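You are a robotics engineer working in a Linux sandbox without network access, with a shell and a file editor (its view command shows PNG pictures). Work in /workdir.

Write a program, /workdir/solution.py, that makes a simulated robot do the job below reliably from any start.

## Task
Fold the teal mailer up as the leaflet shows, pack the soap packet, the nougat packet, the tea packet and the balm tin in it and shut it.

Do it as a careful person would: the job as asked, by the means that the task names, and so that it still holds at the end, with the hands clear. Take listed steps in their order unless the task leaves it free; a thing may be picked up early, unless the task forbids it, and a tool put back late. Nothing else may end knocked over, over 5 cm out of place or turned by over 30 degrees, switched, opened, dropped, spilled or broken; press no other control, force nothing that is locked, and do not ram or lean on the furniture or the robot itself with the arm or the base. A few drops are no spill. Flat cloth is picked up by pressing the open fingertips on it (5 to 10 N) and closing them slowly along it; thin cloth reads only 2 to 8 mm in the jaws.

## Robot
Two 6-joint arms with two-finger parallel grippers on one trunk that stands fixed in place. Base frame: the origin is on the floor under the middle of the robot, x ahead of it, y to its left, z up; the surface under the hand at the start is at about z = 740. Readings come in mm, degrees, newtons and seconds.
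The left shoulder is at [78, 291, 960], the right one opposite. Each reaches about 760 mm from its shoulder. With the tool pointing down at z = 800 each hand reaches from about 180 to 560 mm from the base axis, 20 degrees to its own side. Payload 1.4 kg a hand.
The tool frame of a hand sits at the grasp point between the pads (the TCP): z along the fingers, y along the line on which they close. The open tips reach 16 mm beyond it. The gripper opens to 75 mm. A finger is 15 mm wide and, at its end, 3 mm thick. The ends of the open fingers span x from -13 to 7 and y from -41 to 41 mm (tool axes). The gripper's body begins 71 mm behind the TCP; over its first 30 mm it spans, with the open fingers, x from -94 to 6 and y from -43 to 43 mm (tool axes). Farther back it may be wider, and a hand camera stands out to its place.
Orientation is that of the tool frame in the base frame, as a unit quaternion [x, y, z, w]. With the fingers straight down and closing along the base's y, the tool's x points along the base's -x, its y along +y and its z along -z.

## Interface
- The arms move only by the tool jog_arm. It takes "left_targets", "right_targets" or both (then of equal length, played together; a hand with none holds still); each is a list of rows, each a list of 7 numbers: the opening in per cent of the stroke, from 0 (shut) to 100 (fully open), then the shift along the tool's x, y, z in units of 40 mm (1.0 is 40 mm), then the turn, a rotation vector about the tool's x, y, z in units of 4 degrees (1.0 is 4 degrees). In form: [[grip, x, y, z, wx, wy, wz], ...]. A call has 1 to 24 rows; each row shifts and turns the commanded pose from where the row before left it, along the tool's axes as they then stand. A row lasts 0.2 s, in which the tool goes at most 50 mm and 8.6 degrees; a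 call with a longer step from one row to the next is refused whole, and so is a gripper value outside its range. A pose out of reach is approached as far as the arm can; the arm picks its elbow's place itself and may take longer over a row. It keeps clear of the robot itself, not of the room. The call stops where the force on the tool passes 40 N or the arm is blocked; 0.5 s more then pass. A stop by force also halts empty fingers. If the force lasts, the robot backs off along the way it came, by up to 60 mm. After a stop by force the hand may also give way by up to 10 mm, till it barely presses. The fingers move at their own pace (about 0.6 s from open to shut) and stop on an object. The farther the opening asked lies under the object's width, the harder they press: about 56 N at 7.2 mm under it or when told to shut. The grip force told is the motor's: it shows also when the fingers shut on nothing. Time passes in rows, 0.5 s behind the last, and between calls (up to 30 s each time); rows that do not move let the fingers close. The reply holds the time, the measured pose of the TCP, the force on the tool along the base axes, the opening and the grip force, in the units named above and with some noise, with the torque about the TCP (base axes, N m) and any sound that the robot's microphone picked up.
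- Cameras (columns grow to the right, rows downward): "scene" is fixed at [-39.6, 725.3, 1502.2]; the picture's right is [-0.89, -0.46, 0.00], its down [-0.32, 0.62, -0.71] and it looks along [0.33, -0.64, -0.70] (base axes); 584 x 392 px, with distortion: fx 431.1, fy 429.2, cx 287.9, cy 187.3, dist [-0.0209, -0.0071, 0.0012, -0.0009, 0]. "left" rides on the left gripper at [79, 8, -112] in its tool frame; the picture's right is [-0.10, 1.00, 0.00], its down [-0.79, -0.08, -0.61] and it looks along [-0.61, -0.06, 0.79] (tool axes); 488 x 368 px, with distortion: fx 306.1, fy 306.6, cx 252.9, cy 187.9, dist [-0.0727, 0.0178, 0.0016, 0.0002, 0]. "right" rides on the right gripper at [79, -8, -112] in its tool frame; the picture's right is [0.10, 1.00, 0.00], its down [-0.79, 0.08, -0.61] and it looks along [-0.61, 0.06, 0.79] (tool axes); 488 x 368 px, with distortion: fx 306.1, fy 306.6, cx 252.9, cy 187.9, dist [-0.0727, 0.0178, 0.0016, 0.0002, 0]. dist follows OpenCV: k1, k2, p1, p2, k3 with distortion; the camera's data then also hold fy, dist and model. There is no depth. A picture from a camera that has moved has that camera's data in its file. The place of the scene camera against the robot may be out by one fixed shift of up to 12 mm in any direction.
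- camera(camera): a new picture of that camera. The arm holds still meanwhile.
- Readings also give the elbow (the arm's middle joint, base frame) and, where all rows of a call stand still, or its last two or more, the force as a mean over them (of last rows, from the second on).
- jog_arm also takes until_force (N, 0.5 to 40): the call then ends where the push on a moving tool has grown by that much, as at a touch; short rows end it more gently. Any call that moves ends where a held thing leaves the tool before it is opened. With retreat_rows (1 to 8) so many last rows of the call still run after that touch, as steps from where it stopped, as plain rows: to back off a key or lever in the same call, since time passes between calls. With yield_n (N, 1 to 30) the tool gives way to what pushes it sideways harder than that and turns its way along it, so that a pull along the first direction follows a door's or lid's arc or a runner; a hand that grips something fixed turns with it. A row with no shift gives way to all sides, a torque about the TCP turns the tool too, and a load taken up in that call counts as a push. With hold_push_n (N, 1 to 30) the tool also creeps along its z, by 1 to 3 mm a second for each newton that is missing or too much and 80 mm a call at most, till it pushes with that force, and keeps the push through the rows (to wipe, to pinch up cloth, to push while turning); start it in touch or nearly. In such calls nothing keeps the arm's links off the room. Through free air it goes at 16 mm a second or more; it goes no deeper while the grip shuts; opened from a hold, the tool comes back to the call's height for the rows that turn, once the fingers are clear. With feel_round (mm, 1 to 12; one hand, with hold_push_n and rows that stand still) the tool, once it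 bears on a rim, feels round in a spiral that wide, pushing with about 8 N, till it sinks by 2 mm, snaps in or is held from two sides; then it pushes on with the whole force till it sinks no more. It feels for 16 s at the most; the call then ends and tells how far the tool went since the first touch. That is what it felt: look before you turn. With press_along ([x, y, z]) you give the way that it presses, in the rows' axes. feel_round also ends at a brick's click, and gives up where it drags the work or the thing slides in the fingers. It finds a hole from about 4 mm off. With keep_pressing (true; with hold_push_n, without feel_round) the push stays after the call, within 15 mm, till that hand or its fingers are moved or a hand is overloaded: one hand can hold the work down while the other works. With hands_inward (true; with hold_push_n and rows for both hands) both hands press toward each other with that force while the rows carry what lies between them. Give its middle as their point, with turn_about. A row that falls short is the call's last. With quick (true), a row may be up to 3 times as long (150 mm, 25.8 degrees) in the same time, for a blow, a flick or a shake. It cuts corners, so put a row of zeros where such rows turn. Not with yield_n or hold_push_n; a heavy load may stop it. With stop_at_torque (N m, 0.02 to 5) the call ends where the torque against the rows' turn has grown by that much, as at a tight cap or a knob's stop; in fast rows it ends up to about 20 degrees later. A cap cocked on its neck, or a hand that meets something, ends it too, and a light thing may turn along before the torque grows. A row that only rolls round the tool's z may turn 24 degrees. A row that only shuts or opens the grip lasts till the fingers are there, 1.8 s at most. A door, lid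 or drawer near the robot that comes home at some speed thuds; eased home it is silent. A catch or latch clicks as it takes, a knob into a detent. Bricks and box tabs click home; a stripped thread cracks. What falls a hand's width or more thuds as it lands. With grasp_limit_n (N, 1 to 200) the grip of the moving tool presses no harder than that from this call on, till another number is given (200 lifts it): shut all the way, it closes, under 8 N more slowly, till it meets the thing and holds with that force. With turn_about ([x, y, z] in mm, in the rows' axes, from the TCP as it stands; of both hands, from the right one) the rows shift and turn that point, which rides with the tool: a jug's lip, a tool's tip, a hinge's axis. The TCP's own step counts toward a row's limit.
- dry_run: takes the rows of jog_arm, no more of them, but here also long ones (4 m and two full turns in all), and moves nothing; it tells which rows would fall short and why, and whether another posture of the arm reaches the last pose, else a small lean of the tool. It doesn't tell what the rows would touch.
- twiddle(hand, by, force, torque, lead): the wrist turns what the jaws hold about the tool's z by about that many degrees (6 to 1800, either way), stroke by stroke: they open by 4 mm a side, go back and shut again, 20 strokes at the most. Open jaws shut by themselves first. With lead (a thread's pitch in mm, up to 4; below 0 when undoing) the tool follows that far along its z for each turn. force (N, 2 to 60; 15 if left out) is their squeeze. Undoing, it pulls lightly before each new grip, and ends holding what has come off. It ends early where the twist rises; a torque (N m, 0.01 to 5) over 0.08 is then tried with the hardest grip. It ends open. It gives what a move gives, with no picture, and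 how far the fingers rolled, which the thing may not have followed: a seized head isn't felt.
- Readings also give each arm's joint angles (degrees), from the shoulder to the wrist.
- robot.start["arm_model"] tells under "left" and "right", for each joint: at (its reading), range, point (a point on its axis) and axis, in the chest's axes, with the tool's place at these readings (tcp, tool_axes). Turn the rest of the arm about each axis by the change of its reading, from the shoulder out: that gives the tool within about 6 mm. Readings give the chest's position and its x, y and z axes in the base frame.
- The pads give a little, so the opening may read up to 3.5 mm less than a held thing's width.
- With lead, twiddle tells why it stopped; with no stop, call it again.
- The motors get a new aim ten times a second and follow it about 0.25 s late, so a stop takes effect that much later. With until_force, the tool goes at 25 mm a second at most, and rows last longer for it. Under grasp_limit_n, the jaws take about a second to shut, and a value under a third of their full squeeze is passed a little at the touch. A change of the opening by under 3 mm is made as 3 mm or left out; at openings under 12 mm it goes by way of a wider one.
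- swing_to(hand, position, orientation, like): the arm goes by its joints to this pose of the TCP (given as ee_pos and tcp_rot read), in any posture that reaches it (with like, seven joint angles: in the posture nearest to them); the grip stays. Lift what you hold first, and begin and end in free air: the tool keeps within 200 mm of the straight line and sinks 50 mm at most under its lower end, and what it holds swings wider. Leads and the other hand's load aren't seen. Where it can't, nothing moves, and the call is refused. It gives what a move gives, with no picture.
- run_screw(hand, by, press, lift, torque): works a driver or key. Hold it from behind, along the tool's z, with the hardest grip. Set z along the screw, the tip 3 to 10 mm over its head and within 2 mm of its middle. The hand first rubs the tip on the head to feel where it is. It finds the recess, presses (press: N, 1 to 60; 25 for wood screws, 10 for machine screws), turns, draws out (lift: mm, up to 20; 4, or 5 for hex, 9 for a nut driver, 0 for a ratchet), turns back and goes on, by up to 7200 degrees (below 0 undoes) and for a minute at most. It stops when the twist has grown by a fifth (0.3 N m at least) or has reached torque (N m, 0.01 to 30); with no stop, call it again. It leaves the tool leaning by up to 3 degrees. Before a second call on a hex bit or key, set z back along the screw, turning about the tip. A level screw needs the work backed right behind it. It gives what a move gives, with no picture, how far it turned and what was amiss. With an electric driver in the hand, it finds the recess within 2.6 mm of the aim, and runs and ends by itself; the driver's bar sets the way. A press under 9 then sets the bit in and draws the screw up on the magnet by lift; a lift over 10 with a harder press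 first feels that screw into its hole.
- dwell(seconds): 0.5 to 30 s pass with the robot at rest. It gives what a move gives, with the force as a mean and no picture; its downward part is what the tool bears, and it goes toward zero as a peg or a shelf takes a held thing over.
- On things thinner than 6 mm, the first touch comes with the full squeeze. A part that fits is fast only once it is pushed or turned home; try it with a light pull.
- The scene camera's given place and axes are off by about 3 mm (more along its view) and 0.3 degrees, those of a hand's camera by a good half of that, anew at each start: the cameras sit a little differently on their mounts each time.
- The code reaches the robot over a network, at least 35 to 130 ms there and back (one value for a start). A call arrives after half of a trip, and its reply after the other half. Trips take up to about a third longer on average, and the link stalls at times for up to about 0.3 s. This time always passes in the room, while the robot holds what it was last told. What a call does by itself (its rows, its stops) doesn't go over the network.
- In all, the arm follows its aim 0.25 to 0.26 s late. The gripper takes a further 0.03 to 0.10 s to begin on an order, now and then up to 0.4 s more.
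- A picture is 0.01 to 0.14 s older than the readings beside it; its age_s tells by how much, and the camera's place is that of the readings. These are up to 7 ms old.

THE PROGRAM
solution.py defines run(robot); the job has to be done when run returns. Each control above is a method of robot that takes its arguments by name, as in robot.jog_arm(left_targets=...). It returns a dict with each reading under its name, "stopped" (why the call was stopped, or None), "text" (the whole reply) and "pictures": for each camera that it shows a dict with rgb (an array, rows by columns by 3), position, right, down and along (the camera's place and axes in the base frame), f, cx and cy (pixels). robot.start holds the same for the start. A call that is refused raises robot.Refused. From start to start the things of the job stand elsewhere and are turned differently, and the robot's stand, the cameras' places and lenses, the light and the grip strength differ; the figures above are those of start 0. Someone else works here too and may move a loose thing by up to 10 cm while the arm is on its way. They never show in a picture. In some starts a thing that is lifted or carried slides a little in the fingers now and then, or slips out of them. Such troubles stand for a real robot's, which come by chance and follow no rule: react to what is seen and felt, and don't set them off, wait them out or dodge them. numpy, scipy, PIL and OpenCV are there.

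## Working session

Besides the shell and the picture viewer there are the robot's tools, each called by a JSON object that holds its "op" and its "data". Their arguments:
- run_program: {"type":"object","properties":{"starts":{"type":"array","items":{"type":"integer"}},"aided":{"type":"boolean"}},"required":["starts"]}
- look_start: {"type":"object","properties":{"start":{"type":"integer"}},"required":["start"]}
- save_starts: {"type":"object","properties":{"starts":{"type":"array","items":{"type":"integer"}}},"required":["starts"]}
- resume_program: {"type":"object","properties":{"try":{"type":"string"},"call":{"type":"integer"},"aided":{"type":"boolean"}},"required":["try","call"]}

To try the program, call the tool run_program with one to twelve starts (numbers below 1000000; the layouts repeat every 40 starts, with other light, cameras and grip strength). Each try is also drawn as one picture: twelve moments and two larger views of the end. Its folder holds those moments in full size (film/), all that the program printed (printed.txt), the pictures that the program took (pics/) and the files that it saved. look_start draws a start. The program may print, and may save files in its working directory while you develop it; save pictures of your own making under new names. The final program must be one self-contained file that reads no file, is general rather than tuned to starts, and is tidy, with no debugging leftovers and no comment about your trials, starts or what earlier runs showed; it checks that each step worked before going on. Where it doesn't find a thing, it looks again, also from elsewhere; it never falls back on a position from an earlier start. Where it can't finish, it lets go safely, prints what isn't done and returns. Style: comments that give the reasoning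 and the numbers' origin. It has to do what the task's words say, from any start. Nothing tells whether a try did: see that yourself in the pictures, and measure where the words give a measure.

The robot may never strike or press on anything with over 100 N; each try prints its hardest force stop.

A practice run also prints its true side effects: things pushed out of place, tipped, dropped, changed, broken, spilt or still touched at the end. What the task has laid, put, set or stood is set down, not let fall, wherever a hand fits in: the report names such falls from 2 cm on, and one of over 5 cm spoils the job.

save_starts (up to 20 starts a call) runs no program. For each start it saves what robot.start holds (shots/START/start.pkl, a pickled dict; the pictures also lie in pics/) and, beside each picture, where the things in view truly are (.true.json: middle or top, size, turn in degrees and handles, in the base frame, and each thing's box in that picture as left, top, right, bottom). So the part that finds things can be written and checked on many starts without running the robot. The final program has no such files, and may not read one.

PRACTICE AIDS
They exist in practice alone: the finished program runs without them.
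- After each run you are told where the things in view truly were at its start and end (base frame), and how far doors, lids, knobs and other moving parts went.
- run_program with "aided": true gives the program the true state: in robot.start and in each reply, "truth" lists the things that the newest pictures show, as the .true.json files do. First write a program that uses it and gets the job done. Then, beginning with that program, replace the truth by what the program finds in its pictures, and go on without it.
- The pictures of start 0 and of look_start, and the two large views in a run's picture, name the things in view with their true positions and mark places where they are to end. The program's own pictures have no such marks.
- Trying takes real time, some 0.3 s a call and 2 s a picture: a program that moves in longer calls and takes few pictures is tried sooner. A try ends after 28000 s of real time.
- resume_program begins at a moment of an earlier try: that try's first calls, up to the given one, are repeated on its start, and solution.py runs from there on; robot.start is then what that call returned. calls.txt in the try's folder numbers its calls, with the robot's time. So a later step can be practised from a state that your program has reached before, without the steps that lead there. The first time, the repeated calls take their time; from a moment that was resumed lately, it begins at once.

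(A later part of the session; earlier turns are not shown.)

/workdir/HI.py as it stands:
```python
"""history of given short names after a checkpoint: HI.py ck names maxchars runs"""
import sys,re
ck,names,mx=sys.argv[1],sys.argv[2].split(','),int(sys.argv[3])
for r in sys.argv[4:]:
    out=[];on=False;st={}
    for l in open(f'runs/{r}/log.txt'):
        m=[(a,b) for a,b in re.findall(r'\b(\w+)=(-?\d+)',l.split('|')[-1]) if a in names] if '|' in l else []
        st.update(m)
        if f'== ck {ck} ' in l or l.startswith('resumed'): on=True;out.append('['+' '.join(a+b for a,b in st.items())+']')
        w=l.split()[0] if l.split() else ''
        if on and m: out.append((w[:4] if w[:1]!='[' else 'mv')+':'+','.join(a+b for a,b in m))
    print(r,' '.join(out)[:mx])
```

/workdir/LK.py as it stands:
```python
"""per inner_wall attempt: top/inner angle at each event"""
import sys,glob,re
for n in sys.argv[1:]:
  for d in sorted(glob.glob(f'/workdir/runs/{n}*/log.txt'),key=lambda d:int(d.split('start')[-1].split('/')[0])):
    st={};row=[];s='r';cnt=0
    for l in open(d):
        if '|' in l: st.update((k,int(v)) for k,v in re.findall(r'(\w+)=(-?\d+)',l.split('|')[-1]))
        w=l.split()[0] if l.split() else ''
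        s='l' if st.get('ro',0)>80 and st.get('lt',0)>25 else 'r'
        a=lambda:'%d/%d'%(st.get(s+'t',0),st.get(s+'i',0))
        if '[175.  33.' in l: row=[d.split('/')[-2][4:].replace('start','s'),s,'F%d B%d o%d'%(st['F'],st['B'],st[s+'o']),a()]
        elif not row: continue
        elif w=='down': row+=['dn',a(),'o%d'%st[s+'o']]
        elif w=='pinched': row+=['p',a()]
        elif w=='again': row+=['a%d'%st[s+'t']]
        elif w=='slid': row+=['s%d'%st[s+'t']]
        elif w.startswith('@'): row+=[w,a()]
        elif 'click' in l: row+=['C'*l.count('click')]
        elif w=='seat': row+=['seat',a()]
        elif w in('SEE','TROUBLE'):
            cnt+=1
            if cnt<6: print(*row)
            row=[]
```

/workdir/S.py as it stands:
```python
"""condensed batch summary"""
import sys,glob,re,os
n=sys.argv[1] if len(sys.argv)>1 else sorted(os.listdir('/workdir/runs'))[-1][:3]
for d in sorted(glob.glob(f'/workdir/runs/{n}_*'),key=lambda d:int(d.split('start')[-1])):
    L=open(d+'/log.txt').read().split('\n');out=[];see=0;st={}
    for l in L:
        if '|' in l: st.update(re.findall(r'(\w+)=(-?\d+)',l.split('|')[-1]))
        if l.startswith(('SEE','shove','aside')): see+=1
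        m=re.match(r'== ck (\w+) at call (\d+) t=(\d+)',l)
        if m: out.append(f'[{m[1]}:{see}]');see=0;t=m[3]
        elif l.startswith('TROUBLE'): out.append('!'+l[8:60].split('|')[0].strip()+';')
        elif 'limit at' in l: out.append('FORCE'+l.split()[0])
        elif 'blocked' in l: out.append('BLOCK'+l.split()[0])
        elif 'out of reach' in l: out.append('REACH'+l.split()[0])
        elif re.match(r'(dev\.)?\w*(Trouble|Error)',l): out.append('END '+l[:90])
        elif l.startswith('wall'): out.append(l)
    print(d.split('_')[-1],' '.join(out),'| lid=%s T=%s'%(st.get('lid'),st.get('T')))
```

{"op": "run_program", "data": {"starts": [86,88,92,93,94,95,96,97], "aided": true}}

```text
start 86: the program ran to its end; ended at 1329 s after 796 calls; force stops 0; side effects: none; picture: runs/118_start86/film.png
truly, at the start (base frame, mm): teal mailer middle [422.0, -94.0, 741.0], turned 67.0 degrees; soap packet middle [245.0, 244.0, 751.0], turned -50.0 degrees; teal mailer inside top [418.0, -92.0, 743.0], turned 67.0 degrees; nougat packet middle [361.0, 147.0, 750.0], turned 171.0 degrees; tea packet middle [600.0, -247.0, 751.0], turned -100.0 degrees; balm tin middle [218.0, -227.0, 751.0], turned -167.0 degrees; teal mailer right lid wing middle [309.0, 73.0, 741.0], turned to 0.0 degrees (shut 90.0, open 0.0); teal mailer left outer wall middle [371.0, -211.0, 741.0], turned to -0.0 degrees (shut 90.0, open 0.0); teal mailer left wall top middle [358.0, -241.0, 741.0], turned to 0.0 degrees (shut 90.0, open 0.0); teal mailer left back ear middle [297.0, -170.0, 741.0], turned to 0.0 degrees (shut 90.0, open 0.0); teal mailer left inner wall middle [345.0, -270.0, 741.0], turned to 0.0 degrees (shut 90.0, open 0.0); teal mailer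 right back ear middle [392.0, 50.0, 741.0], turned to 0.0 degrees (shut 90.0, open 0.0); teal mailer left front ear middle [451.0, -237.0, 741.0], turned to -0.0 degrees (shut 90.0, open 0.0); teal mailer back wall middle [343.0, -60.0, 741.0], turned to -0.0 degrees (shut 90.0, open 0.0); teal mailer lid middle [266.0, -26.0, 741.0], turned to -0.0 degrees (shut 90.0, open 0.0); teal mailer left lid wing middle [222.0, -125.0, 741.0], turned to 0.0 degrees (shut 90.0, open 0.0)
truly, at the end (base frame, mm): teal mailer middle [460.0, -13.0, 741.0], turned -94.0 degrees; soap packet middle [386.0, 464.0, 751.0], turned -61.0 degrees; teal mailer inside top [464.0, -14.0, 743.0], turned -94.0 degrees; tea packet middle [506.0, -460.0, 751.0], turned -112.0 degrees; balm tin middle [381.0, -467.0, 751.0], turned -166.0 degrees; teal mailer right lid wing middle [511.0, -125.0, 855.0], turned to -1.4 degrees (shut 90.0, open 0.0); teal mailer right wall top middle [453.0, -108.0, 799.0], turned to 92.9 degrees (shut 90.0, open 0.0); teal mailer left wall top middle [466.0, 82.0, 800.0], turned to 86.5 degrees (shut 90.0, open 0.0); teal mailer tuck flap middle [514.0, -17.0, 934.0], turned to 14.7 degrees (shut 90.0, open 0.0); teal mailer left lid wing middle [526.0, 91.0, 855.0], turned to -1.4 degrees (shut 90.0, open 0.0); teal mailer right outer wall middle [453.0, -112.0, 771.0], turned to 89.5 degrees (shut 90.0, open 0.0); teal mailer right inner wall middle [453.0, -104.0, 771.0], turned to 86.4 degrees (shut 90.0, open 0.0); teal mailer left outer wall middle [467.0, 85.0, 771.0], turned to 89.5 degrees (shut 90.0, open 0.0); teal mailer left inner wall middle [466.0, 78.0, 771.0], turned to 92.8 degrees (shut 90.0, open 0.0); teal mailer front wall middle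 [403.0, -9.0, 770.0], turned to 89.4 degrees (shut 90.0, open 0.0); teal mailer lid middle [518.0, -17.0, 854.0], turned to -1.0 degrees (shut 90.0, open 0.0)
truly, parts that move: teal mailer right lid wing turns from 90 (shut) to 0 (open) degrees: 0 at the start, -4.8 to 0 on the way, -1.4 at the end; teal mailer left outer wall turns from 90 (shut) to 0 (open) degrees: -0 at the start, -0.1 to 90.4 on the way, 89.5 at the end; teal mailer left wall top turns from 90 (shut) to 0 (open) degrees: 0 at the start, -0.3 to 98 on the way, 86.5 at the end; teal mailer left back ear turns from 90 (shut) to 0 (open) degrees: 0 at the start, -0.9 to 162.7 on the way, 89.5 at the end; teal mailer left inner wall turns from 90 (shut) to 0 (open) degrees: 0 at the start, -0.1 to 107.1 on the way, 92.8 at the end; teal mailer right back ear turns from 90 (shut) to 0 (open) degrees: 0 at the start, -9.7 to 125.6 on the way, 89.5 at the end; teal mailer left front ear turns from 90 (shut) to 0 (open) degrees: -0 at the start, -10.3 to 134.2 on the way, 89.5 at the end; teal mailer back wall turns from 90 (shut) to 0 (open) degrees: -0 at the start, -0.1 to 139.4 on the way, 89.4 at the end

start 88: the program ran to its end; ended at 1078 s after 656 calls; force stops 0; side effects: none; picture: runs/118_start88/film.png
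truly, at the start (base frame, mm): teal mailer middle [376.0, -87.0, 741.0], turned -10.0 degrees; soap packet middle [225.0, 265.0, 751.0], turned -72.0 degrees; teal mailer inside top [376.0, -83.0, 743.0], turned -10.0 degrees; nougat packet middle [215.0, 170.0, 750.0], turned 69.0 degrees; tea packet middle [242.0, -246.0, 751.0], turned 179.0 degrees; balm tin middle [375.0, -298.0, 751.0], turned 119.0 degrees; teal mailer left back ear middle [273.0, 17.0, 741.0], turned to 0.0 degrees (shut 90.0, open 0.0); teal mailer front wall middle [361.0, -171.0, 741.0], turned to 0.0 degrees (shut 90.0, open 0.0); teal mailer left lid wing middle [299.0, 100.0, 741.0], turned to 0.0 degrees (shut 90.0, open 0.0); teal mailer left outer wall middle [250.0, -64.0, 741.0], turned to -0.0 degrees (shut 90.0, open 0.0); teal mailer left wall top middle [218.0, -59.0, 741.0], turned to 0.0 degrees (shut 90.0, open 0.0); teal mailer left front ear middle [243.0, -148.0, 741.0], turned to -0.0 degrees (shut 90.0, open 0.0); teal mailer left inner wall middle [187.0, -53.0, 741.0], turned to 0.0 degrees (shut 90.0, open 0.0); teal mailer back wall middle [391.0, -2.0, 741.0], turned to -0.0 degrees (shut 90.0, open 0.0); teal mailer lid middle [405.0, 80.0, 741.0], turned to -0.0 degrees (shut 90.0, open 0.0); teal mailer right front ear middle [479.0, -190.0, 741.0], turned to -0.0 degrees (shut 90.0, open 0.0)
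truly, at the end (base frame, mm): teal mailer middle [453.0, 3.0, 741.0], turned -89.0 degrees; soap packet middle [373.0, 466.0, 751.0], turned -62.0 degrees; teal mailer inside top [457.0, 3.0, 743.0], turned -89.0 degrees; balm tin middle [372.0, -467.0, 751.0], turned 121.0 degrees; teal mailer left front ear middle [412.0, 110.0, 772.0], turned to 60.7 degrees (shut 90.0, open 0.0); teal mailer left inner wall middle [450.0, 189.0, 770.0], turned to 18.8 degrees (shut 90.0, open 0.0); teal mailer right front ear middle [418.0, -98.0, 772.0], turned to 77.6 degrees (shut 90.0, open 0.0); teal mailer left lid wing middle [529.0, 113.0, 853.0], turned to 0.1 degrees (shut 90.0, open 0.0); teal mailer right inner wall middle [456.0, -183.0, 768.0], turned to 19.9 degrees (shut 90.0, open 0.0); teal mailer right lid wing middle [533.0, -104.0, 853.0], turned to 0.1 degrees (shut 90.0, open 0.0); teal mailer left wall top middle [451.0, 162.0, 755.0], turned to 0.1 degrees (shut 90.0, open 0.0); teal mailer right wall top middle [456.0, -155.0, 753.0], turned to -0.4 degrees (shut 90.0, open 0.0); teal mailer left outer wall middle [451.0, 130.0, 748.0], turned to 12.2 degrees (shut 90.0, open 0.0); teal mailer tuck flap middle [542.0, 5.0, 932.0], turned to 11.0 degrees (shut 90.0, open 0.0); teal mailer left back ear middle [492.0, 111.0, 773.0], turned to 59.5 degrees (shut 90.0, open 0.0); teal mailer front wall middle [393.0, 2.0, 770.0], turned to 81.5 degrees (shut 90.0, open 0.0)
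truly, parts that move: teal mailer left back ear turns from 90 (shut) to 0 (open) degrees: 0 at the start, -1.1 to 132.6 on the way, 59.5 at the end; teal mailer front wall turns from 90 (shut) to 0 (open) degrees: 0 at the start, 0 to 137.2 on the way, 81.5 at the end; teal mailer left lid wing turns from 90 (shut) to 0 (open) degrees: 0 at the start, 0 to 0.1 on the way, 0.1 at the end; teal mailer left outer wall turns from 90 (shut) to 0 (open) degrees: -0 at the start, -0.1 to 83.2 on the way, 12.2 at the end; teal mailer left wall top turns from 90 (shut) to 0 (open) degrees: 0 at the start, -0.7 to 8 on the way, 0.1 at the end; teal mailer left front ear turns from 90 (shut) to 0 (open) degrees: -0 at the start, -5.1 to 135.9 on the way, 60.7 at the end; teal mailer left inner wall turns from 90 (shut) to 0 (open) degrees: 0 at the start, -0.1 to 50.5 on the way, 18.8 at the end; teal mailer back wall turns from 90 (shut) to 0 (open) degrees: -0 at the start, -0 to 137.1 on the way, 79.6 at the end

start 92: the program ran to its end; ended at 1396 s after 854 calls; force stops 0; side effects: none; picture: runs/118_start92/film.png
truly, at the start (base frame, mm): teal mailer middle [447.0, -105.0, 741.0], turned -127.0 degrees; soap packet middle [537.0, 264.0, 751.0], turned -54.0 degrees; teal mailer inside top [450.0, -107.0, 743.0], turned -127.0 degrees; nougat packet middle [470.0, 169.0, 750.0], turned -176.0 degrees; tea packet middle [451.0, -446.0, 751.0], turned -11.0 degrees; balm tin middle [629.0, -423.0, 751.0], turned -66.0 degrees; teal mailer right inner wall middle [330.0, -257.0, 741.0], turned to 0.0 degrees (shut 90.0, open 0.0); teal mailer right wall top middle [350.0, -232.0, 741.0], turned to 0.0 degrees (shut 90.0, open 0.0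); teal mailer right outer wall middle [369.0, -206.0, 741.0], turned to -0.0 degrees (shut 90.0, open 0.0); teal mailer right back ear middle [441.0, -251.0, 741.0], turned to 0.0 degrees (shut 90.0, open 0.0); teal mailer left front ear middle [453.0, 41.0, 741.0], turned to -0.0 degrees (shut 90.0, open 0.0); teal mailer front wall middle [379.0, -53.0, 741.0], turned to 0.0 degrees (shut 90.0, open 0.0); teal mailer right front ear middle [307.0, -149.0, 741.0], turned to -0.0 degrees (shut 90.0, open 0.0); teal mailer right lid wing middle [516.0, -295.0, 741.0], turned to 0.0 degrees (shut 90.0, open 0.0); teal mailer back wall middle [515.0, -157.0, 741.0], turned to -0.0 degrees (shut 90.0, open 0.0); teal mailer left outer wall middle [525.0, -4.0, 741.0], turned to -0.0 degrees (shut 90.0, open 0.0)
truly, at the end (base frame, mm): teal mailer middle [446.0, -17.0, 741.0], turned -93.0 degrees; soap packet middle [371.0, 480.0, 751.0], turned -60.0 degrees; teal mailer inside top [450.0, -18.0, 743.0], turned -93.0 degrees; balm tin middle [629.0, -423.0, 751.0], turned -66.0 degrees; teal mailer right inner wall middle [441.0, -123.0, 800.0], turned to 73.1 degrees (shut 90.0, open 0.0); teal mailer right wall top middle [440.0, -151.0, 790.0], turned to 42.6 degrees (shut 90.0, open 0.0); teal mailer right lid wing middle [519.0, -129.0, 853.0], turned to -1.4 degrees (shut 90.0, open 0.0); teal mailer right front ear middle [407.0, -114.0, 771.0], turned to 82.6 degrees (shut 90.0, open 0.0); teal mailer right outer wall middle [441.0, -134.0, 764.0], turned to 51.5 degrees (shut 90.0, open 0.0); teal mailer left front ear middle [414.0, 90.0, 771.0], turned to 62.9 degrees (shut 90.0, open 0.0); teal mailer tuck flap middle [534.0, -22.0, 932.0], turned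 to 10.9 degrees (shut 90.0, open 0.0); teal mailer left inner wall middle [455.0, 169.0, 768.0], turned to 18.3 degrees (shut 90.0, open 0.0); teal mailer left lid wing middle [529.0, 87.0, 853.0], turned to -0.9 degrees (shut 90.0, open 0.0); teal mailer right back ear middle [479.0, -119.0, 773.0], turned to 78.7 degrees (shut 90.0, open 0.0); teal mailer front wall middle [387.0, -15.0, 770.0], turned to 84.8 degrees (shut 90.0, open 0.0); teal mailer left wall top middle [454.0, 141.0, 753.0], turned to 0.1 degrees (shut 90.0, open 0.0)
truly, parts that move: teal mailer right inner wall turns from 90 (shut) to 0 (open) degrees: 0 at the start, 0 to 123.2 on the way, 73.1 at the end; teal mailer right wall top turns from 90 (shut) to 0 (open) degrees: 0 at the start, 0 to 92.3 on the way, 42.6 at the end; teal mailer right outer wall turns from 90 (shut) to 0 (open) degrees: -0 at the start, -0.3 to 90.5 on the way, 51.5 at the end; teal mailer right back ear turns from 90 (shut) to 0 (open) degrees: 0 at the start, -1 to 129.2 on the way, 78.7 at the end; teal mailer left front ear turns from 90 (shut) to 0 (open) degrees: -0 at the start, -17.5 to 133.7 on the way, 62.9 at the end; teal mailer front wall turns from 90 (shut) to 0 (open) degrees: 0 at the start, 0 to 142.5 on the way, 84.8 at the end; teal mailer right front ear turns from 90 (shut) to 0 (open) degrees: -0 at the start, -17.5 to 137.7 on the way, 82.6 at the end; teal mailer right lid wing turns from 90 (shut) to 0 (open) degrees: 0 at the start, -2 to 0.1 on the way, -1.4 at the end

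start 93: the program ran to its end; ended at 1112 s after 663 calls; force stops 0; side effects: none; picture: runs/118_start93/film.png
truly, at the start (base frame, mm): teal mailer middle [409.0, -154.0, 741.0], turned 32.0 degrees; soap packet middle [369.0, 302.0, 751.0], turned 11.0 degrees; teal mailer inside top [407.0, -150.0, 743.0], turned 32.0 degrees; nougat packet middle [492.0, 212.0, 750.0], turned 119.0 degrees; tea packet middle [473.0, -366.0, 751.0], turned -78.0 degrees; balm tin middle [642.0, -396.0, 751.0], turned -76.0 degrees; teal mailer tuck flap middle [276.0, 58.0, 741.0], turned to -0.0 degrees (shut 90.0, open 0.0); teal mailer left front ear middle [352.0, -289.0, 741.0], turned to -0.0 degrees (shut 90.0, open 0.0); teal mailer lid middle [319.0, -10.0, 741.0], turned to -0.0 degrees (shut 90.0, open 0.0); teal mailer front wall middle [454.0, -226.0, 741.0], turned to 0.0 degrees (shut 90.0, open 0.0); teal mailer left outer wall middle [301.0, -222.0, 741.0], turned to -0.0 degrees (shut 90.0, open 0.0); teal mailer left wall top middle [274.0, -239.0, 741.0], turned to 0.0 degrees (shut 90.0, open 0.0); teal mailer left lid wing middle [227.0, -67.0, 741.0], turned to 0.0 degrees (shut 90.0, open 0.0); teal mailer right lid wing middle [410.0, 48.0, 741.0], turned to 0.0 degrees (shut 90.0, open 0.0); teal mailer left inner wall middle [247.0, -256.0, 741.0], turned to 0.0 degrees (shut 90.0, open 0.0); teal mailer back wall middle [363.0, -81.0, 741.0], turned to -0.0 degrees (shut 90.0, open 0.0)
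truly, at the end (base frame, mm): teal mailer middle [456.0, -17.0, 741.0], turned -91.0 degrees; soap packet middle [379.0, 468.0, 751.0], turned -61.0 degrees; teal mailer inside top [460.0, -17.0, 743.0], turned -91.0 degrees; nougat packet middle [488.0, 471.0, 750.0], turned -157.0 degrees; tea packet middle [389.0, -468.0, 751.0], turned -118.0 degrees; balm tin middle [618.0, -460.0, 751.0], turned -75.0 degrees; teal mailer right lid wing middle [513.0, -126.0, 855.0], turned to 0.1 degrees (shut 90.0, open 0.0); teal mailer right wall top middle [455.0, -112.0, 799.0], turned to 93.5 degrees (shut 90.0, open 0.0); teal mailer tuck flap middle [508.0, -17.0, 934.0], turned to 16.9 degrees (shut 90.0, open 0.0); teal mailer left lid wing middle [516.0, 91.0, 855.0], turned to -0.7 degrees (shut 90.0, open 0.0); teal mailer left wall top middle [457.0, 79.0, 800.0], turned to 90.0 degrees (shut 90.0, open 0.0); teal mailer right outer wall middle [455.0, -115.0, 771.0], turned to 89.5 degrees (shut 90.0, open 0.0); teal mailer right inner wall middle [455.0, -108.0, 771.0], turned to 85.7 degrees (shut 90.0, open 0.0); teal mailer left outer wall middle [457.0, 82.0, 771.0], turned to 89.5 degrees (shut 90.0, open 0.0); teal mailer left inner wall middle [457.0, 75.0, 771.0], turned to 89.3 degrees (shut 90.0, open 0.0); teal mailer front wall middle [399.0, -16.0, 770.0], turned to 89.4 degrees (shut 90.0, open 0.0)
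truly, parts that move: teal mailer tuck flap turns from 90 (shut) to 0 (open) degrees: -0 at the start, -0 to 48.3 on the way, 16.9 at the end; teal mailer left front ear turns from 90 (shut) to 0 (open) degrees: -0 at the start, -13.1 to 135.5 on the way, 89.5 at the end; teal mailer lid turns from 90 (shut) to 0 (open) degrees: -0 at the start, -1 to 12.9 on the way, -0.5 at the end; teal mailer front wall turns from 90 (shut) to 0 (open) degrees: 0 at the start, 0 to 141.1 on the way, 89.4 at the end; teal mailer left outer wall turns from 90 (shut) to 0 (open) degrees: -0 at the start, -0.1 to 90.4 on the way, 89.5 at the end; teal mailer left wall top turns from 90 (shut) to 0 (open) degrees: 0 at the start, -0.1 to 99.1 on the way, 90 at the end; teal mailer left lid wing turns from 90 (shut) to 0 (open) degrees: 0 at the start, -0.7 to 0.2 on the way, -0.7 at the end; teal mailer right lid wing turns from 90 (shut) to 0 (open) degrees: 0 at the start, 0 to 0.1 on the way, 0.1 at the end

start 94: the program ran to its end; ended at 1332 s after 782 calls; force stops 0; side effects: none; picture: runs/118_start94/film.png
truly, at the start (base frame, mm): teal mailer middle [533.0, 69.0, 741.0], turned 144.0 degrees; soap packet middle [468.0, 360.0, 751.0], turned 99.0 degrees; teal mailer inside top [530.0, 66.0, 743.0], turned 144.0 degrees; nougat packet middle [573.0, 332.0, 750.0], turned 177.0 degrees; tea packet middle [507.0, -373.0, 751.0], turned -122.0 degrees; balm tin middle [404.0, -326.0, 751.0], turned -47.0 degrees; teal mailer tuck flap middle [387.0, -134.0, 741.0], turned to -0.0 degrees (shut 90.0, open 0.0); teal mailer right lid wing middle [345.0, -6.0, 741.0], turned to 0.0 degrees (shut 90.0, open 0.0); teal mailer lid middle [434.0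, -68.0, 741.0], turned to -0.0 degrees (shut 90.0, open 0.0); teal mailer right back ear middle [386.0, 71.0, 741.0], turned to 0.0 degrees (shut 90.0, open 0.0); teal mailer back wall middle [483.0, 0.0, 741.0], turned to -0.0 degrees (shut 90.0, open 0.0); teal mailer left lid wing middle [521.0, -132.0, 741.0], turned to 0.0 degrees (shut 90.0, open 0.0); teal mailer right outer wall middle [429.0, 144.0, 741.0], turned to -0.0 degrees (shut 90.0, open 0.0); teal mailer left back ear middle [581.0, -69.0, 741.0], turned to 0.0 degrees (shut 90.0, open 0.0); teal mailer right wall top middle [403.0, 163.0, 741.0], turned to 0.0 degrees (shut 90.0, open 0.0); teal mailer right inner wall middle [377.0, 181.0, 741.0], turned to 0.0 degrees (shut 90.0, open 0.0)
truly, at the end (base frame, mm): teal mailer middle [454.0, -3.0, 741.0], turned -93.0 degrees; soap packet middle [389.0, 471.0, 751.0], turned 118.0 degrees; teal mailer inside top [458.0, -3.0, 743.0], turned -93.0 degrees; nougat packet middle [500.0, 471.0, 750.0], turned -159.0 degrees; tea packet middle [398.0, -464.0, 751.0], turned -117.0 degrees; balm tin middle [503.0, -465.0, 751.0], turned -39.0 degrees; teal mailer right lid wing middle [508.0, -114.0, 855.0], turned to 0.0 degrees (shut 90.0, open 0.0); teal mailer right wall top middle [450.0, -98.0, 799.0], turned to 93.7 degrees (shut 90.0, open 0.0); teal mailer left lid wing middle [518.0, 102.0, 855.0], turned to -0.7 degrees (shut 90.0, open 0.0); teal mailer left wall top middle [459.0, 92.0, 800.0], turned to 89.8 degrees (shut 90.0, open 0.0); teal mailer tuck flap middle [508.0, -6.0, 934.0], turned to 16.2 degrees (shut 90.0, open 0.0); teal mailer right outer wall middle [450.0, -102.0, 771.0], turned to 89.5 degrees (shut 90.0, open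 0.0); teal mailer right inner wall middle [450.0, -95.0, 771.0], turned to 85.6 degrees (shut 90.0, open 0.0); teal mailer left outer wall middle [459.0, 95.0, 771.0], turned to 89.5 degrees (shut 90.0, open 0.0); teal mailer left inner wall middle [458.0, 88.0, 771.0], turned to 89.5 degrees (shut 90.0, open 0.0); teal mailer lid middle [513.0, -6.0, 854.0], turned to -1.0 degrees (shut 90.0, open 0.0)
truly, parts that move: teal mailer tuck flap turns from 90 (shut) to 0 (open) degrees: -0 at the start, -0.1 to 48 on the way, 16.2 at the end; teal mailer right lid wing turns from 90 (shut) to 0 (open) degrees: 0 at the start, 0 to 0 on the way, 0 at the end; teal mailer lid turns from 90 (shut) to 0 (open) degrees: -0 at the start, -1.3 to 9.3 on the way, -1 at the end; teal mailer right back ear turns from 90 (shut) to 0 (open) degrees: 0 at the start, -11.3 to 128.7 on the way, 89.5 at the end; teal mailer back wall turns from 90 (shut) to 0 (open) degrees: -0 at the start, -0 to 140.2 on the way, 89.4 at the end; teal mailer left lid wing turns from 90 (shut) to 0 (open) degrees: 0 at the start, -0.8 to 0.1 on the way, -0.7 at the end; teal mailer right outer wall turns from 90 (shut) to 0 (open) degrees: -0 at the start, -0.4 to 90.4 on the way, 89.5 at the end; teal mailer left back ear turns from 90 (shut) to 0 (open) degrees: 0 at the start, -11.3 to 163.5 on the way, 89.5 at the end

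start 95: the program ran to its end; ended at 1368 s after 818 calls; force stops 0; side effects: none; picture: runs/118_start95/film.png
truly, at the start (base frame, mm): teal mailer middle [333.0, -41.0, 741.0], turned -85.0 degrees; soap packet middle [413.0, 387.0, 751.0], turned -46.0 degrees; teal mailer inside top [337.0, -41.0, 743.0], turned -85.0 degrees; nougat packet middle [245.0, 243.0, 750.0], turned 126.0 degrees; tea packet middle [601.0, -251.0, 751.0], turned -11.0 degrees; balm tin middle [394.0, -432.0, 751.0], turned 116.0 degrees; teal mailer left outer wall middle [322.0, 86.0, 741.0], turned to -0.0 degrees (shut 90.0, open 0.0); teal mailer left wall top middle [319.0, 118.0, 741.0], turned to 0.0 degrees (shut 90.0, open 0.0); teal mailer left inner wall middle [316.0, 150.0, 741.0], turned to 0.0 degrees (shut 90.0, open 0.0); teal mailer left back ear middle [406.0, 86.0, 741.0], turned to 0.0 degrees (shut 90.0, open 0.0); teal mailer left front ear middle [239.0, 71.0, 741.0], turned to -0.0 degrees (shut 90.0, open 0.0); teal mailer back wall middle [418.0, -33.0, 741.0], turned to -0.0 degrees (shut 90.0, open 0.0); teal mailer front wall middle [248.0, -49.0, 741.0], turned to 0.0 degrees (shut 90.0, open 0.0); teal mailer left lid wing middle [493.0, 82.0, 741.0], turned to 0.0 degrees (shut 90.0, open 0.0); teal mailer right front ear middle [260.0, -168.0, 741.0], turned to -0.0 degrees (shut 90.0, open 0.0); teal mailer right outer wall middle [345.0, -168.0, 741.0], turned to -0.0 degrees (shut 90.0, open 0.0)
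truly, at the end (base frame, mm): teal mailer middle [454.0, -16.0, 741.0], turned -90.0 degrees; soap packet middle [377.0, 462.0, 751.0], turned -62.0 degrees; teal mailer inside top [458.0, -16.0, 743.0], turned -90.0 degrees; nougat packet middle [484.0, 464.0, 750.0], turned -159.0 degrees; tea packet middle [504.0, -467.0, 751.0], turned 69.0 degrees; balm tin middle [394.0, -432.0, 751.0], turned 116.0 degrees; teal mailer right lid wing middle [513.0, -124.0, 855.0], turned to 0.0 degrees (shut 90.0, open 0.0); teal mailer right wall top middle [454.0, -111.0, 799.0], turned to 93.6 degrees (shut 90.0, open 0.0); teal mailer left lid wing middle [513.0, 93.0, 855.0], turned to -1.4 degrees (shut 90.0, open 0.0); teal mailer left wall top middle [454.0, 80.0, 800.0], turned to 87.7 degrees (shut 90.0, open 0.0); teal mailer tuck flap middle [509.0, -15.0, 934.0], turned to 12.4 degrees (shut 90.0, open 0.0); teal mailer right outer wall middle [454.0, -114.0, 771.0], turned to 89.5 degrees (shut 90.0, open 0.0); teal mailer right inner wall middle [454.0, -107.0, 771.0], turned to 85.7 degrees (shut 90.0, open 0.0); teal mailer left outer wall middle [454.0, 83.0, 771.0], turned to 89.5 degrees (shut 90.0, open 0.0); teal mailer left inner wall middle [454.0, 76.0, 771.0], turned to 91.6 degrees (shut 90.0, open 0.0); teal mailer front wall middle [397.0, -16.0, 770.0], turned to 89.4 degrees (shut 90.0, open 0.0)
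truly, parts that move: teal mailer left outer wall turns from 90 (shut) to 0 (open) degrees: -0 at the start, -0.1 to 90.4 on the way, 89.5 at the end; teal mailer left wall top turns from 90 (shut) to 0 (open) degrees: 0 at the start, -0.5 to 98.4 on the way, 87.7 at the end; teal mailer left inner wall turns from 90 (shut) to 0 (open) degrees: 0 at the start, 0 to 109.9 on the way, 91.6 at the end; teal mailer left back ear turns from 90 (shut) to 0 (open) degrees: 0 at the start, -5 to 165.2 on the way, 89.5 at the end; teal mailer left front ear turns from 90 (shut) to 0 (open) degrees: -0 at the start, -18.5 to 151.9 on the way, 89.5 at the end; teal mailer back wall turns from 90 (shut) to 0 (open) degrees: -0 at the start, -0 to 137.2 on the way, 89.4 at the end; teal mailer front wall turns from 90 (shut) to 0 (open) degrees: 0 at the start, -0.1 to 142.9 on the way, 89.4 at the end; teal mailer left lid wing turns from 90 (shut) to 0 (open) degrees: 0 at the start, -1.5 to 0.1 on the way, -1.4 at the end

start 96: the program ran to its end; ended at 1155 s after 684 calls; force stops 0; side effects: none; picture: runs/118_start96/film.png
truly, at the start (base frame, mm): teal mailer middle [542.0, 43.0, 741.0], turned 123.0 degrees; soap packet middle [366.0, 336.0, 751.0], turned -91.0 degrees; teal mailer inside top [538.0, 41.0, 743.0], turned 123.0 degrees; nougat packet middle [264.0, 162.0, 750.0], turned 93.0 degrees; tea packet middle [431.0, -315.0, 751.0], turned 120.0 degrees; balm tin middle [330.0, -321.0, 751.0], turned 61.0 degrees; teal mailer tuck flap middle [333.0, -94.0, 741.0], turned to -0.0 degrees (shut 90.0, open 0.0); teal mailer right lid wing middle [340.0, 40.0, 741.0], turned to 0.0 degrees (shut 90.0, open 0.0); teal mailer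 right back ear middle [406.0, 97.0, 741.0], turned to 0.0 degrees (shut 90.0, open 0.0); teal mailer left lid wing middle [459.0, -141.0, 741.0], turned to 0.0 degrees (shut 90.0, open 0.0); teal mailer lid middle [400.0, -50.0, 741.0], turned to -0.0 degrees (shut 90.0, open 0.0); teal mailer right inner wall middle [437.0, 204.0, 741.0], turned to 0.0 degrees (shut 90.0, open 0.0); teal mailer right wall top middle [454.0, 177.0, 741.0], turned to 0.0 degrees (shut 90.0, open 0.0); teal mailer right outer wall middle [472.0, 150.0, 741.0], turned to -0.0 degrees (shut 90.0, open 0.0); teal mailer left back ear middle [537.0, -103.0, 741.0], turned to 0.0 degrees (shut 90.0, open 0.0); teal mailer back wall middle [470.0, -4.0, 741.0], turned to -0.0 degrees (shut 90.0, open 0.0)
truly, at the end (base frame, mm): teal mailer middle [451.0, 10.0, 742.0], turned -89.0 degrees; soap packet middle [381.0, 470.0, 751.0], turned -61.0 degrees; teal mailer inside top [455.0, 10.0, 743.0], turned -89.0 degrees; nougat packet middle [488.0, 470.0, 750.0], turned -158.0 degrees; tea packet middle [505.0, -463.0, 751.0], turned 70.0 degrees; balm tin middle [386.0, -464.0, 751.0], turned 62.0 degrees; teal mailer left lid wing middle [506.0, 119.0, 855.0], turned to -1.5 degrees (shut 90.0, open 0.0); teal mailer right lid wing middle [508.0, -98.0, 855.0], turned to 0.3 degrees (shut 90.0, open 0.0); teal mailer left wall top middle [450.0, 105.0, 800.0], turned to 87.0 degrees (shut 90.0, open 0.0); teal mailer right wall top middle [452.0, -86.0, 799.0], turned to 94.9 degrees (shut 90.0, open 0.0); teal mailer tuck flap middle [498.0, 10.0, 934.0], turned to 14.8 degrees (shut 90.0, open 0.0); teal mailer left outer wall middle [450.0, 108.0, 771.0], turned to 89.5 degrees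 (shut 90.0, open 0.0); teal mailer left inner wall middle [450.0, 101.0, 771.0], turned to 92.2 degrees (shut 90.0, open 0.0); teal mailer right outer wall middle [452.0, -89.0, 771.0], turned to 89.6 degrees (shut 90.0, open 0.0); teal mailer right inner wall middle [452.0, -82.0, 770.0], turned to 84.9 degrees (shut 90.0, open 0.0); teal mailer lid middle [507.0, 10.0, 854.0], turned to 2.2 degrees (shut 90.0, open 0.0)
truly, parts that move: teal mailer tuck flap turns from 90 (shut) to 0 (open) degrees: -0 at the start, -0 to 48.4 on the way, 14.8 at the end; teal mailer right lid wing turns from 90 (shut) to 0 (open) degrees: 0 at the start, 0 to 0.3 on the way, 0.3 at the end; teal mailer right back ear turns from 90 (shut) to 0 (open) degrees: 0 at the start, -8.1 to 131 on the way, 89.5 at the end; teal mailer left lid wing turns from 90 (shut) to 0 (open) degrees: 0 at the start, -2.7 to 0.2 on the way, -1.5 at the end; teal mailer lid turns from 90 (shut) to 0 (open) degrees: -0 at the start, -0 to 14.2 on the way, 2.2 at the end; teal mailer right inner wall turns from 90 (shut) to 0 (open) degrees: 0 at the start, 0 to 102.3 on the way, 84.9 at the end; teal mailer right wall top turns from 90 (shut) to 0 (open) degrees: 0 at the start, 0 to 95 on the way, 94.9 at the end; teal mailer right outer wall turns from 90 (shut) to 0 (open) degrees: -0 at the start, -0.1 to 90.4 on the way, 89.6 at the end

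start 97: the program ran to its end; ended at 1175 s after 694 calls; force stops 0; side effects: none; picture: runs/118_start97/film.png
truly, at the start (base frame, mm): teal mailer middle [342.0, -65.0, 741.0], turned 116.0 degrees; soap packet middle [339.0, 262.0, 751.0], turned -24.0 degrees; teal mailer inside top [338.0, -67.0, 743.0], turned 116.0 degrees; nougat packet middle [424.0, 199.0, 750.0], turned -179.0 degrees; tea packet middle [214.0, -395.0, 751.0], turned 169.0 degrees; balm tin middle [321.0, -385.0, 751.0], turned -153.0 degrees; teal mailer left back ear middle [319.0, -210.0, 741.0], turned to 0.0 degrees (shut 90.0, open 0.0); teal mailer left lid wing middle [237.0, -238.0, 741.0], turned to 0.0 degrees (shut 90.0, open 0.0); teal mailer left wall top middle [412.0, -209.0, 741.0], turned to 0.0 degrees (shut 90.0, open 0.0); teal mailer left outer wall middle [398.0, -180.0, 741.0], turned to -0.0 degrees (shut 90.0, open 0.0); teal mailer left inner wall middle [426.0, -237.0, 741.0], turned to 0.0 degrees (shut 90.0, open 0.0); teal mailer right outer wall middle [285.0, 49.0, 741.0], turned to -0.0 degrees (shut 90.0, open 0.0); teal mailer back wall middle [265.0, -103.0, 741.0], turned to -0.0 degrees (shut 90.0, open 0.0); teal mailer right wall top middle [271.0, 78.0, 741.0], turned to 0.0 degrees (shut 90.0, open 0.0); teal mailer right back ear middle [213.0, 5.0, 741.0], turned to 0.0 degrees (shut 90.0, open 0.0); teal mailer lid middle [190.0, -140.0, 741.0], turned to -0.0 degrees (shut 90.0, open 0.0)
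truly, at the end (base frame, mm): teal mailer middle [451.0, 0.0, 741.0], turned -89.0 degrees; soap packet middle [370.0, 471.0, 751.0], turned -60.0 degrees; teal mailer inside top [455.0, 0.0, 743.0], turned -89.0 degrees; nougat packet middle [490.0, 478.0, 750.0], turned -157.0 degrees; tea packet middle [268.0, -419.0, 751.0], turned 169.0 degrees; teal mailer right lid wing middle [510.0, -108.0, 855.0], turned to 0.9 degrees (shut 90.0, open 0.0); teal mailer right wall top middle [452.0, -95.0, 799.0], turned to 93.8 degrees (shut 90.0, open 0.0); teal mailer left lid wing middle [508.0, 109.0, 855.0], turned to -0.6 degrees (shut 90.0, open 0.0); teal mailer left wall top middle [450.0, 95.0, 799.0], turned to 91.1 degrees (shut 90.0, open 0.0); teal mailer tuck flap middle [503.0, 0.0, 934.0], turned to 17.8 degrees (shut 90.0, open 0.0); teal mailer right outer wall middle [452.0, -99.0, 771.0], turned to 89.5 degrees (shut 90.0, open 0.0); teal mailer right inner wall middle [452.0, -92.0, 771.0], turned to 85.5 degrees (shut 90.0, open 0.0); teal mailer left outer wall middle [450.0, 98.0, 771.0], turned to 89.5 degrees (shut 90.0, open 0.0); teal mailer left inner wall middle [450.0, 91.0, 771.0], turned to 88.2 degrees (shut 90.0, open 0.0); teal mailer front wall middle [394.0, -1.0, 770.0], turned to 89.4 degrees (shut 90.0, open 0.0); teal mailer lid middle [509.0, 1.0, 854.0], turned to -0.4 degrees (shut 90.0, open 0.0)
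truly, parts that move: teal mailer left back ear turns from 90 (shut) to 0 (open) degrees: 0 at the start, -11.1 to 164.4 on the way, 89.5 at the end; teal mailer left lid wing turns from 90 (shut) to 0 (open) degrees: 0 at the start, -0.6 to 0.1 on the way, -0.6 at the end; teal mailer left wall top turns from 90 (shut) to 0 (open) degrees: 0 at the start, -0.6 to 98.2 on the way, 91.1 at the end; teal mailer left outer wall turns from 90 (shut) to 0 (open) degrees: -0 at the start, -0.1 to 90.4 on the way, 89.5 at the end; teal mailer left inner wall turns from 90 (shut) to 0 (open) degrees: 0 at the start, 0 to 107.1 on the way, 88.2 at the end; teal mailer right outer wall turns from 90 (shut) to 0 (open) degrees: -0 at the start, -0.1 to 90.4 on the way, 89.5 at the end; teal mailer back wall turns from 90 (shut) to 0 (open) degrees: -0 at the start, -0.1 to 140.1 on the way, 89.4 at the end; teal mailer right wall top turns from 90 (shut) to 0 (open) degrees: 0 at the start, 0 to 95.1 on the way, 93.8 at the end
```

```bash
cd /workdir; python S.py 118 | cut -c1-330; python LK.py 118 | grep ' r ' | cut -c1-140; cat > SQ.sh <<'E'
for d in runs/$1_*; do echo -n "${d##*start} "; grep -E '^(rails|square|eased)' $d/log.txt | head -${2:-7} | sed -E 's/^(.)[a-z]* \[ *[-0-9.]+ +([-0-9.]+) +([-0-9.]+) *\] \| #[0-9]+/\1(\2)/; s/\b(l|r)[a-z]+=-?[0-9]+ ?//g; s/ +/ /g; s/=//g' | tr -d '\n'; echo; done
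E
sh SQ.sh 118; python HI.py 7 lo,lfe,lbe,F,B,ro,rfe,rbe 900 118_start88; grep -A40 "ck 8" runs/118_start88/log.txt | grep SEE | cut -c1-110
```

```text
start86 [1:0] [2:4] [3:2] [4:0] [5:3] [6:1] [7:3] [8:2] [9:2] [10:5] wall 1470 | lid=-2 T=16
start88 [1:0] [2:4] [3:1] [4:0] [5:3] [6:1] [7:3] [8:2] [9:2] !the jaws missed a side wall; !the jaws missed a side wall; !the jaws missed a side wall; !the jaws missed a side wall; END dev.Trouble: the right side wall won't lock wall 1039 | lid=0 T=11
start92 [1:0] [2:2] [3:3] [4:0] [5:4] [6:1] [7:3] [8:2] [9:2] REACH#839 !see the left arm can't reach where it has to go; END dev.Trouble: the right side wall won't lock wall 1606 | lid=0 T=11
start93 [1:0] !the jaws missed the balm tin; [2:4] [3:1] [4:0] [5:3] [6:1] [7:3] [8:2] [9:2] [10:3] wall 1176 | lid=-0 T=17
start94 [1:0] [2:4] [3:3] [4:0] [5:3] [6:1] [7:3] [8:2] [9:2] [10:5] wall 1407 | lid=-1 T=16
start95 [1:0] !the jaws missed the nougat packet; [2:4] [3:4] [4:0] [5:4] [6:1] [7:3] [8:2] [9:2] [10:4] wall 1501 | lid=-0 T=12
start96 [1:0] [2:4] [3:3] [4:0] [5:3] [6:1] [7:3] [8:2] [9:2] [10:3] wall 1217 | lid=2 T=14
start97 [1:0] [2:3] [3:3] [4:0] [5:4] [6:1] [7:3] [8:2] [9:2] [10:3] wall 1234 | lid=0 T=18
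s86 r F82 B86 o32 46/17 dn 73/89 o89 p 70/110 seat 43/74
s86 r F92 B86 o45 46/59 dn 62/99 o88 p 70/110 a72 s72 a74 s74 a76 s76 a78 s78 a78 s78 a78 s78 CC a81 s81 seat 81/100
s92 r F83 B84 o32 50/14 dn 92/68 o90 p 69/111 seat 46/73
s92 r F92 B80 o49 49/59 dn 51/105 o89 p 56/123 a56 s61 a66 s66 a70 s70 a70 s70 a70 s70 a70 s70 a70 s70 seat 40/75
s92 r F92 B80 o48 43/71 dn 49/109 o89 p 56/123 a56 s61 a65 s65 a68 s68 a68 s68 a68 s68 a70 s70 a70 s70 seat 39/76
s92 r F92 B80 o49 42/73 dn 50/109 o89 p 56/123 a58 s63 a69 s69 a71 s71 a70 s70 a68 s70 a68 s70 a70 s70 seat 38/81
s93 r F89 B83 o32 28/24 dn 88/76 o89 p 74/106 CC seat 81/98
s94 r F81 B87 o35 52/9 dn 71/90 o90 p 69/111 seat 45/73
s94 r F92 B83 o48 49/59 dn 68/92 o90 p 68/111 a72 s72 a76 s76 a78 s78 a80 CC s80 seat 80/100
s95 r F82 B85 o32 49/16 dn 80/81 o89 p 70/110 seat 44/74
s95 r F92 B79 o48 47/59 dn 57/105 o89 p 60/120 a69 s69 a69 s69 a69 s69 a69 s69 a69 s69 a69 s71 a73 s73 CC seat 84/97
s96 r F91 B84 o31 48/16 dn 93/68 o89 p 78/102 CC seat 86/94
s97 r F90 B85 o30 50/17 dn 95/64 o89 p 75/105 CC seat 88/92
86 r(-4.2) B75 s(-0.7) F83 B86 e(-1.1) F82 B86 r(-5.4) F86 B82 s(-5.7) F92 B86 e(-5.5) 
88 r(-2.) B73 s(-1.8) F90 B88 e(-1.5) F88 B86 r(-1.6) F87 s(-1.9) F92 B82 e(-3.) F91 B81 r(-4.3) F84 B80 
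92 r(-3.9) B74 s(-0.8) F85 B85 e(-0.6) F83 B84 r(-4.6) F90 s(-9.) F92 e(-8.) r(-3.8) F91 B80 
93 r(-3.5) B73 s(-2.8) F91 B85 e(-3.) F89 B83 
94 r(-3.6) B77 s(-0.3) F83 B89 e(-0.2) F81 B87 r(-3.) F88 s(-2.8) F92 B83 e(-2.9) F92 B83 
95 r(-4.9) B76 s(-0.4) F83 B86 e(-1.2) F82 B85r(-4.1) F89 s(-6.) F92 e(-6.1) 
96 r(-3.7) B74 s(-4.) F92 B86 e(-3.9) F91 B84 
97 r(-3.3) B72 s(-2.6) F91 B86 e(-2.5) F90 B85 
118_start88 [F81 B77 lfe-1 rfe-1] held:B71,lbe130 off:lbe75 held:F75,lfe136 off:lfe79 held:B73,rbe125 off:rbe72 held:F73,rfe136 off:rfe79 mv:B71,rfe85,rbe84,ro77 mv:rfe79,rbe72,ro36 mv:lfe87,lbe87,lo83 mv:lfe79,lbe75,lo39 rail:B73,lo8 squa:F90,B88,lfe77,lbe69,lo14,ro18 ease:F88,B86,lo16,ro22 clam:lfe76,lbe72,ro13 SEE:lo20 pin:F82,B80 rail:F87,lfe74,lo18 squa:F92,B82,lfe71,lbe70,lo0,ro0 ease:F91,B81,lo4,ro7 SEE:lo14,ro13 pin:F82,B80 rail:F84,B80,lfe64,lbe67 squa:F92,B84,lfe60,lbe64,lo2,ro4 ease:F91,B83,lo4,ro10 clam:lfe58,lbe62 SEE:lfe63,lo14,ro12 pin:F82,B80 rail:F86,B81,lfe56,lbe58,lo11 squa:F93,B89,lfe45,rfe77,lbe49,lo1,ro0 ease:lfe41,lbe46,ro3 clam:F92 SEE:F82,lfe61,lbe60,lo12
SEE [451.   1.] -92.5 err 3 -0 -0.5 rbe~89 ro~38 0.88 | #505 
SEE [452.  -0.] -91.9 err 4 -1 0.4 rbe~95 lo~41 0.86 | #528 
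SEE [457.   3.] -88.6 err 2 -0 0.3 T~22 lbe~97 lo~22 0.89 | #559 lo=20
SEE [457.   4.] -89.2 err 3 0 -0.1 T~23 lfe~78 lbe~97 lo~10 lt~7 0.90 | #592 lo=14 ro=13
SEE [457.   6.] -89.4 err 3 2 -0.0 T~22 lfe~78 lbe~98 lo~10 0.90 | #624 lfe=63 lo=14 ro=12 y=4 tilt=0
```

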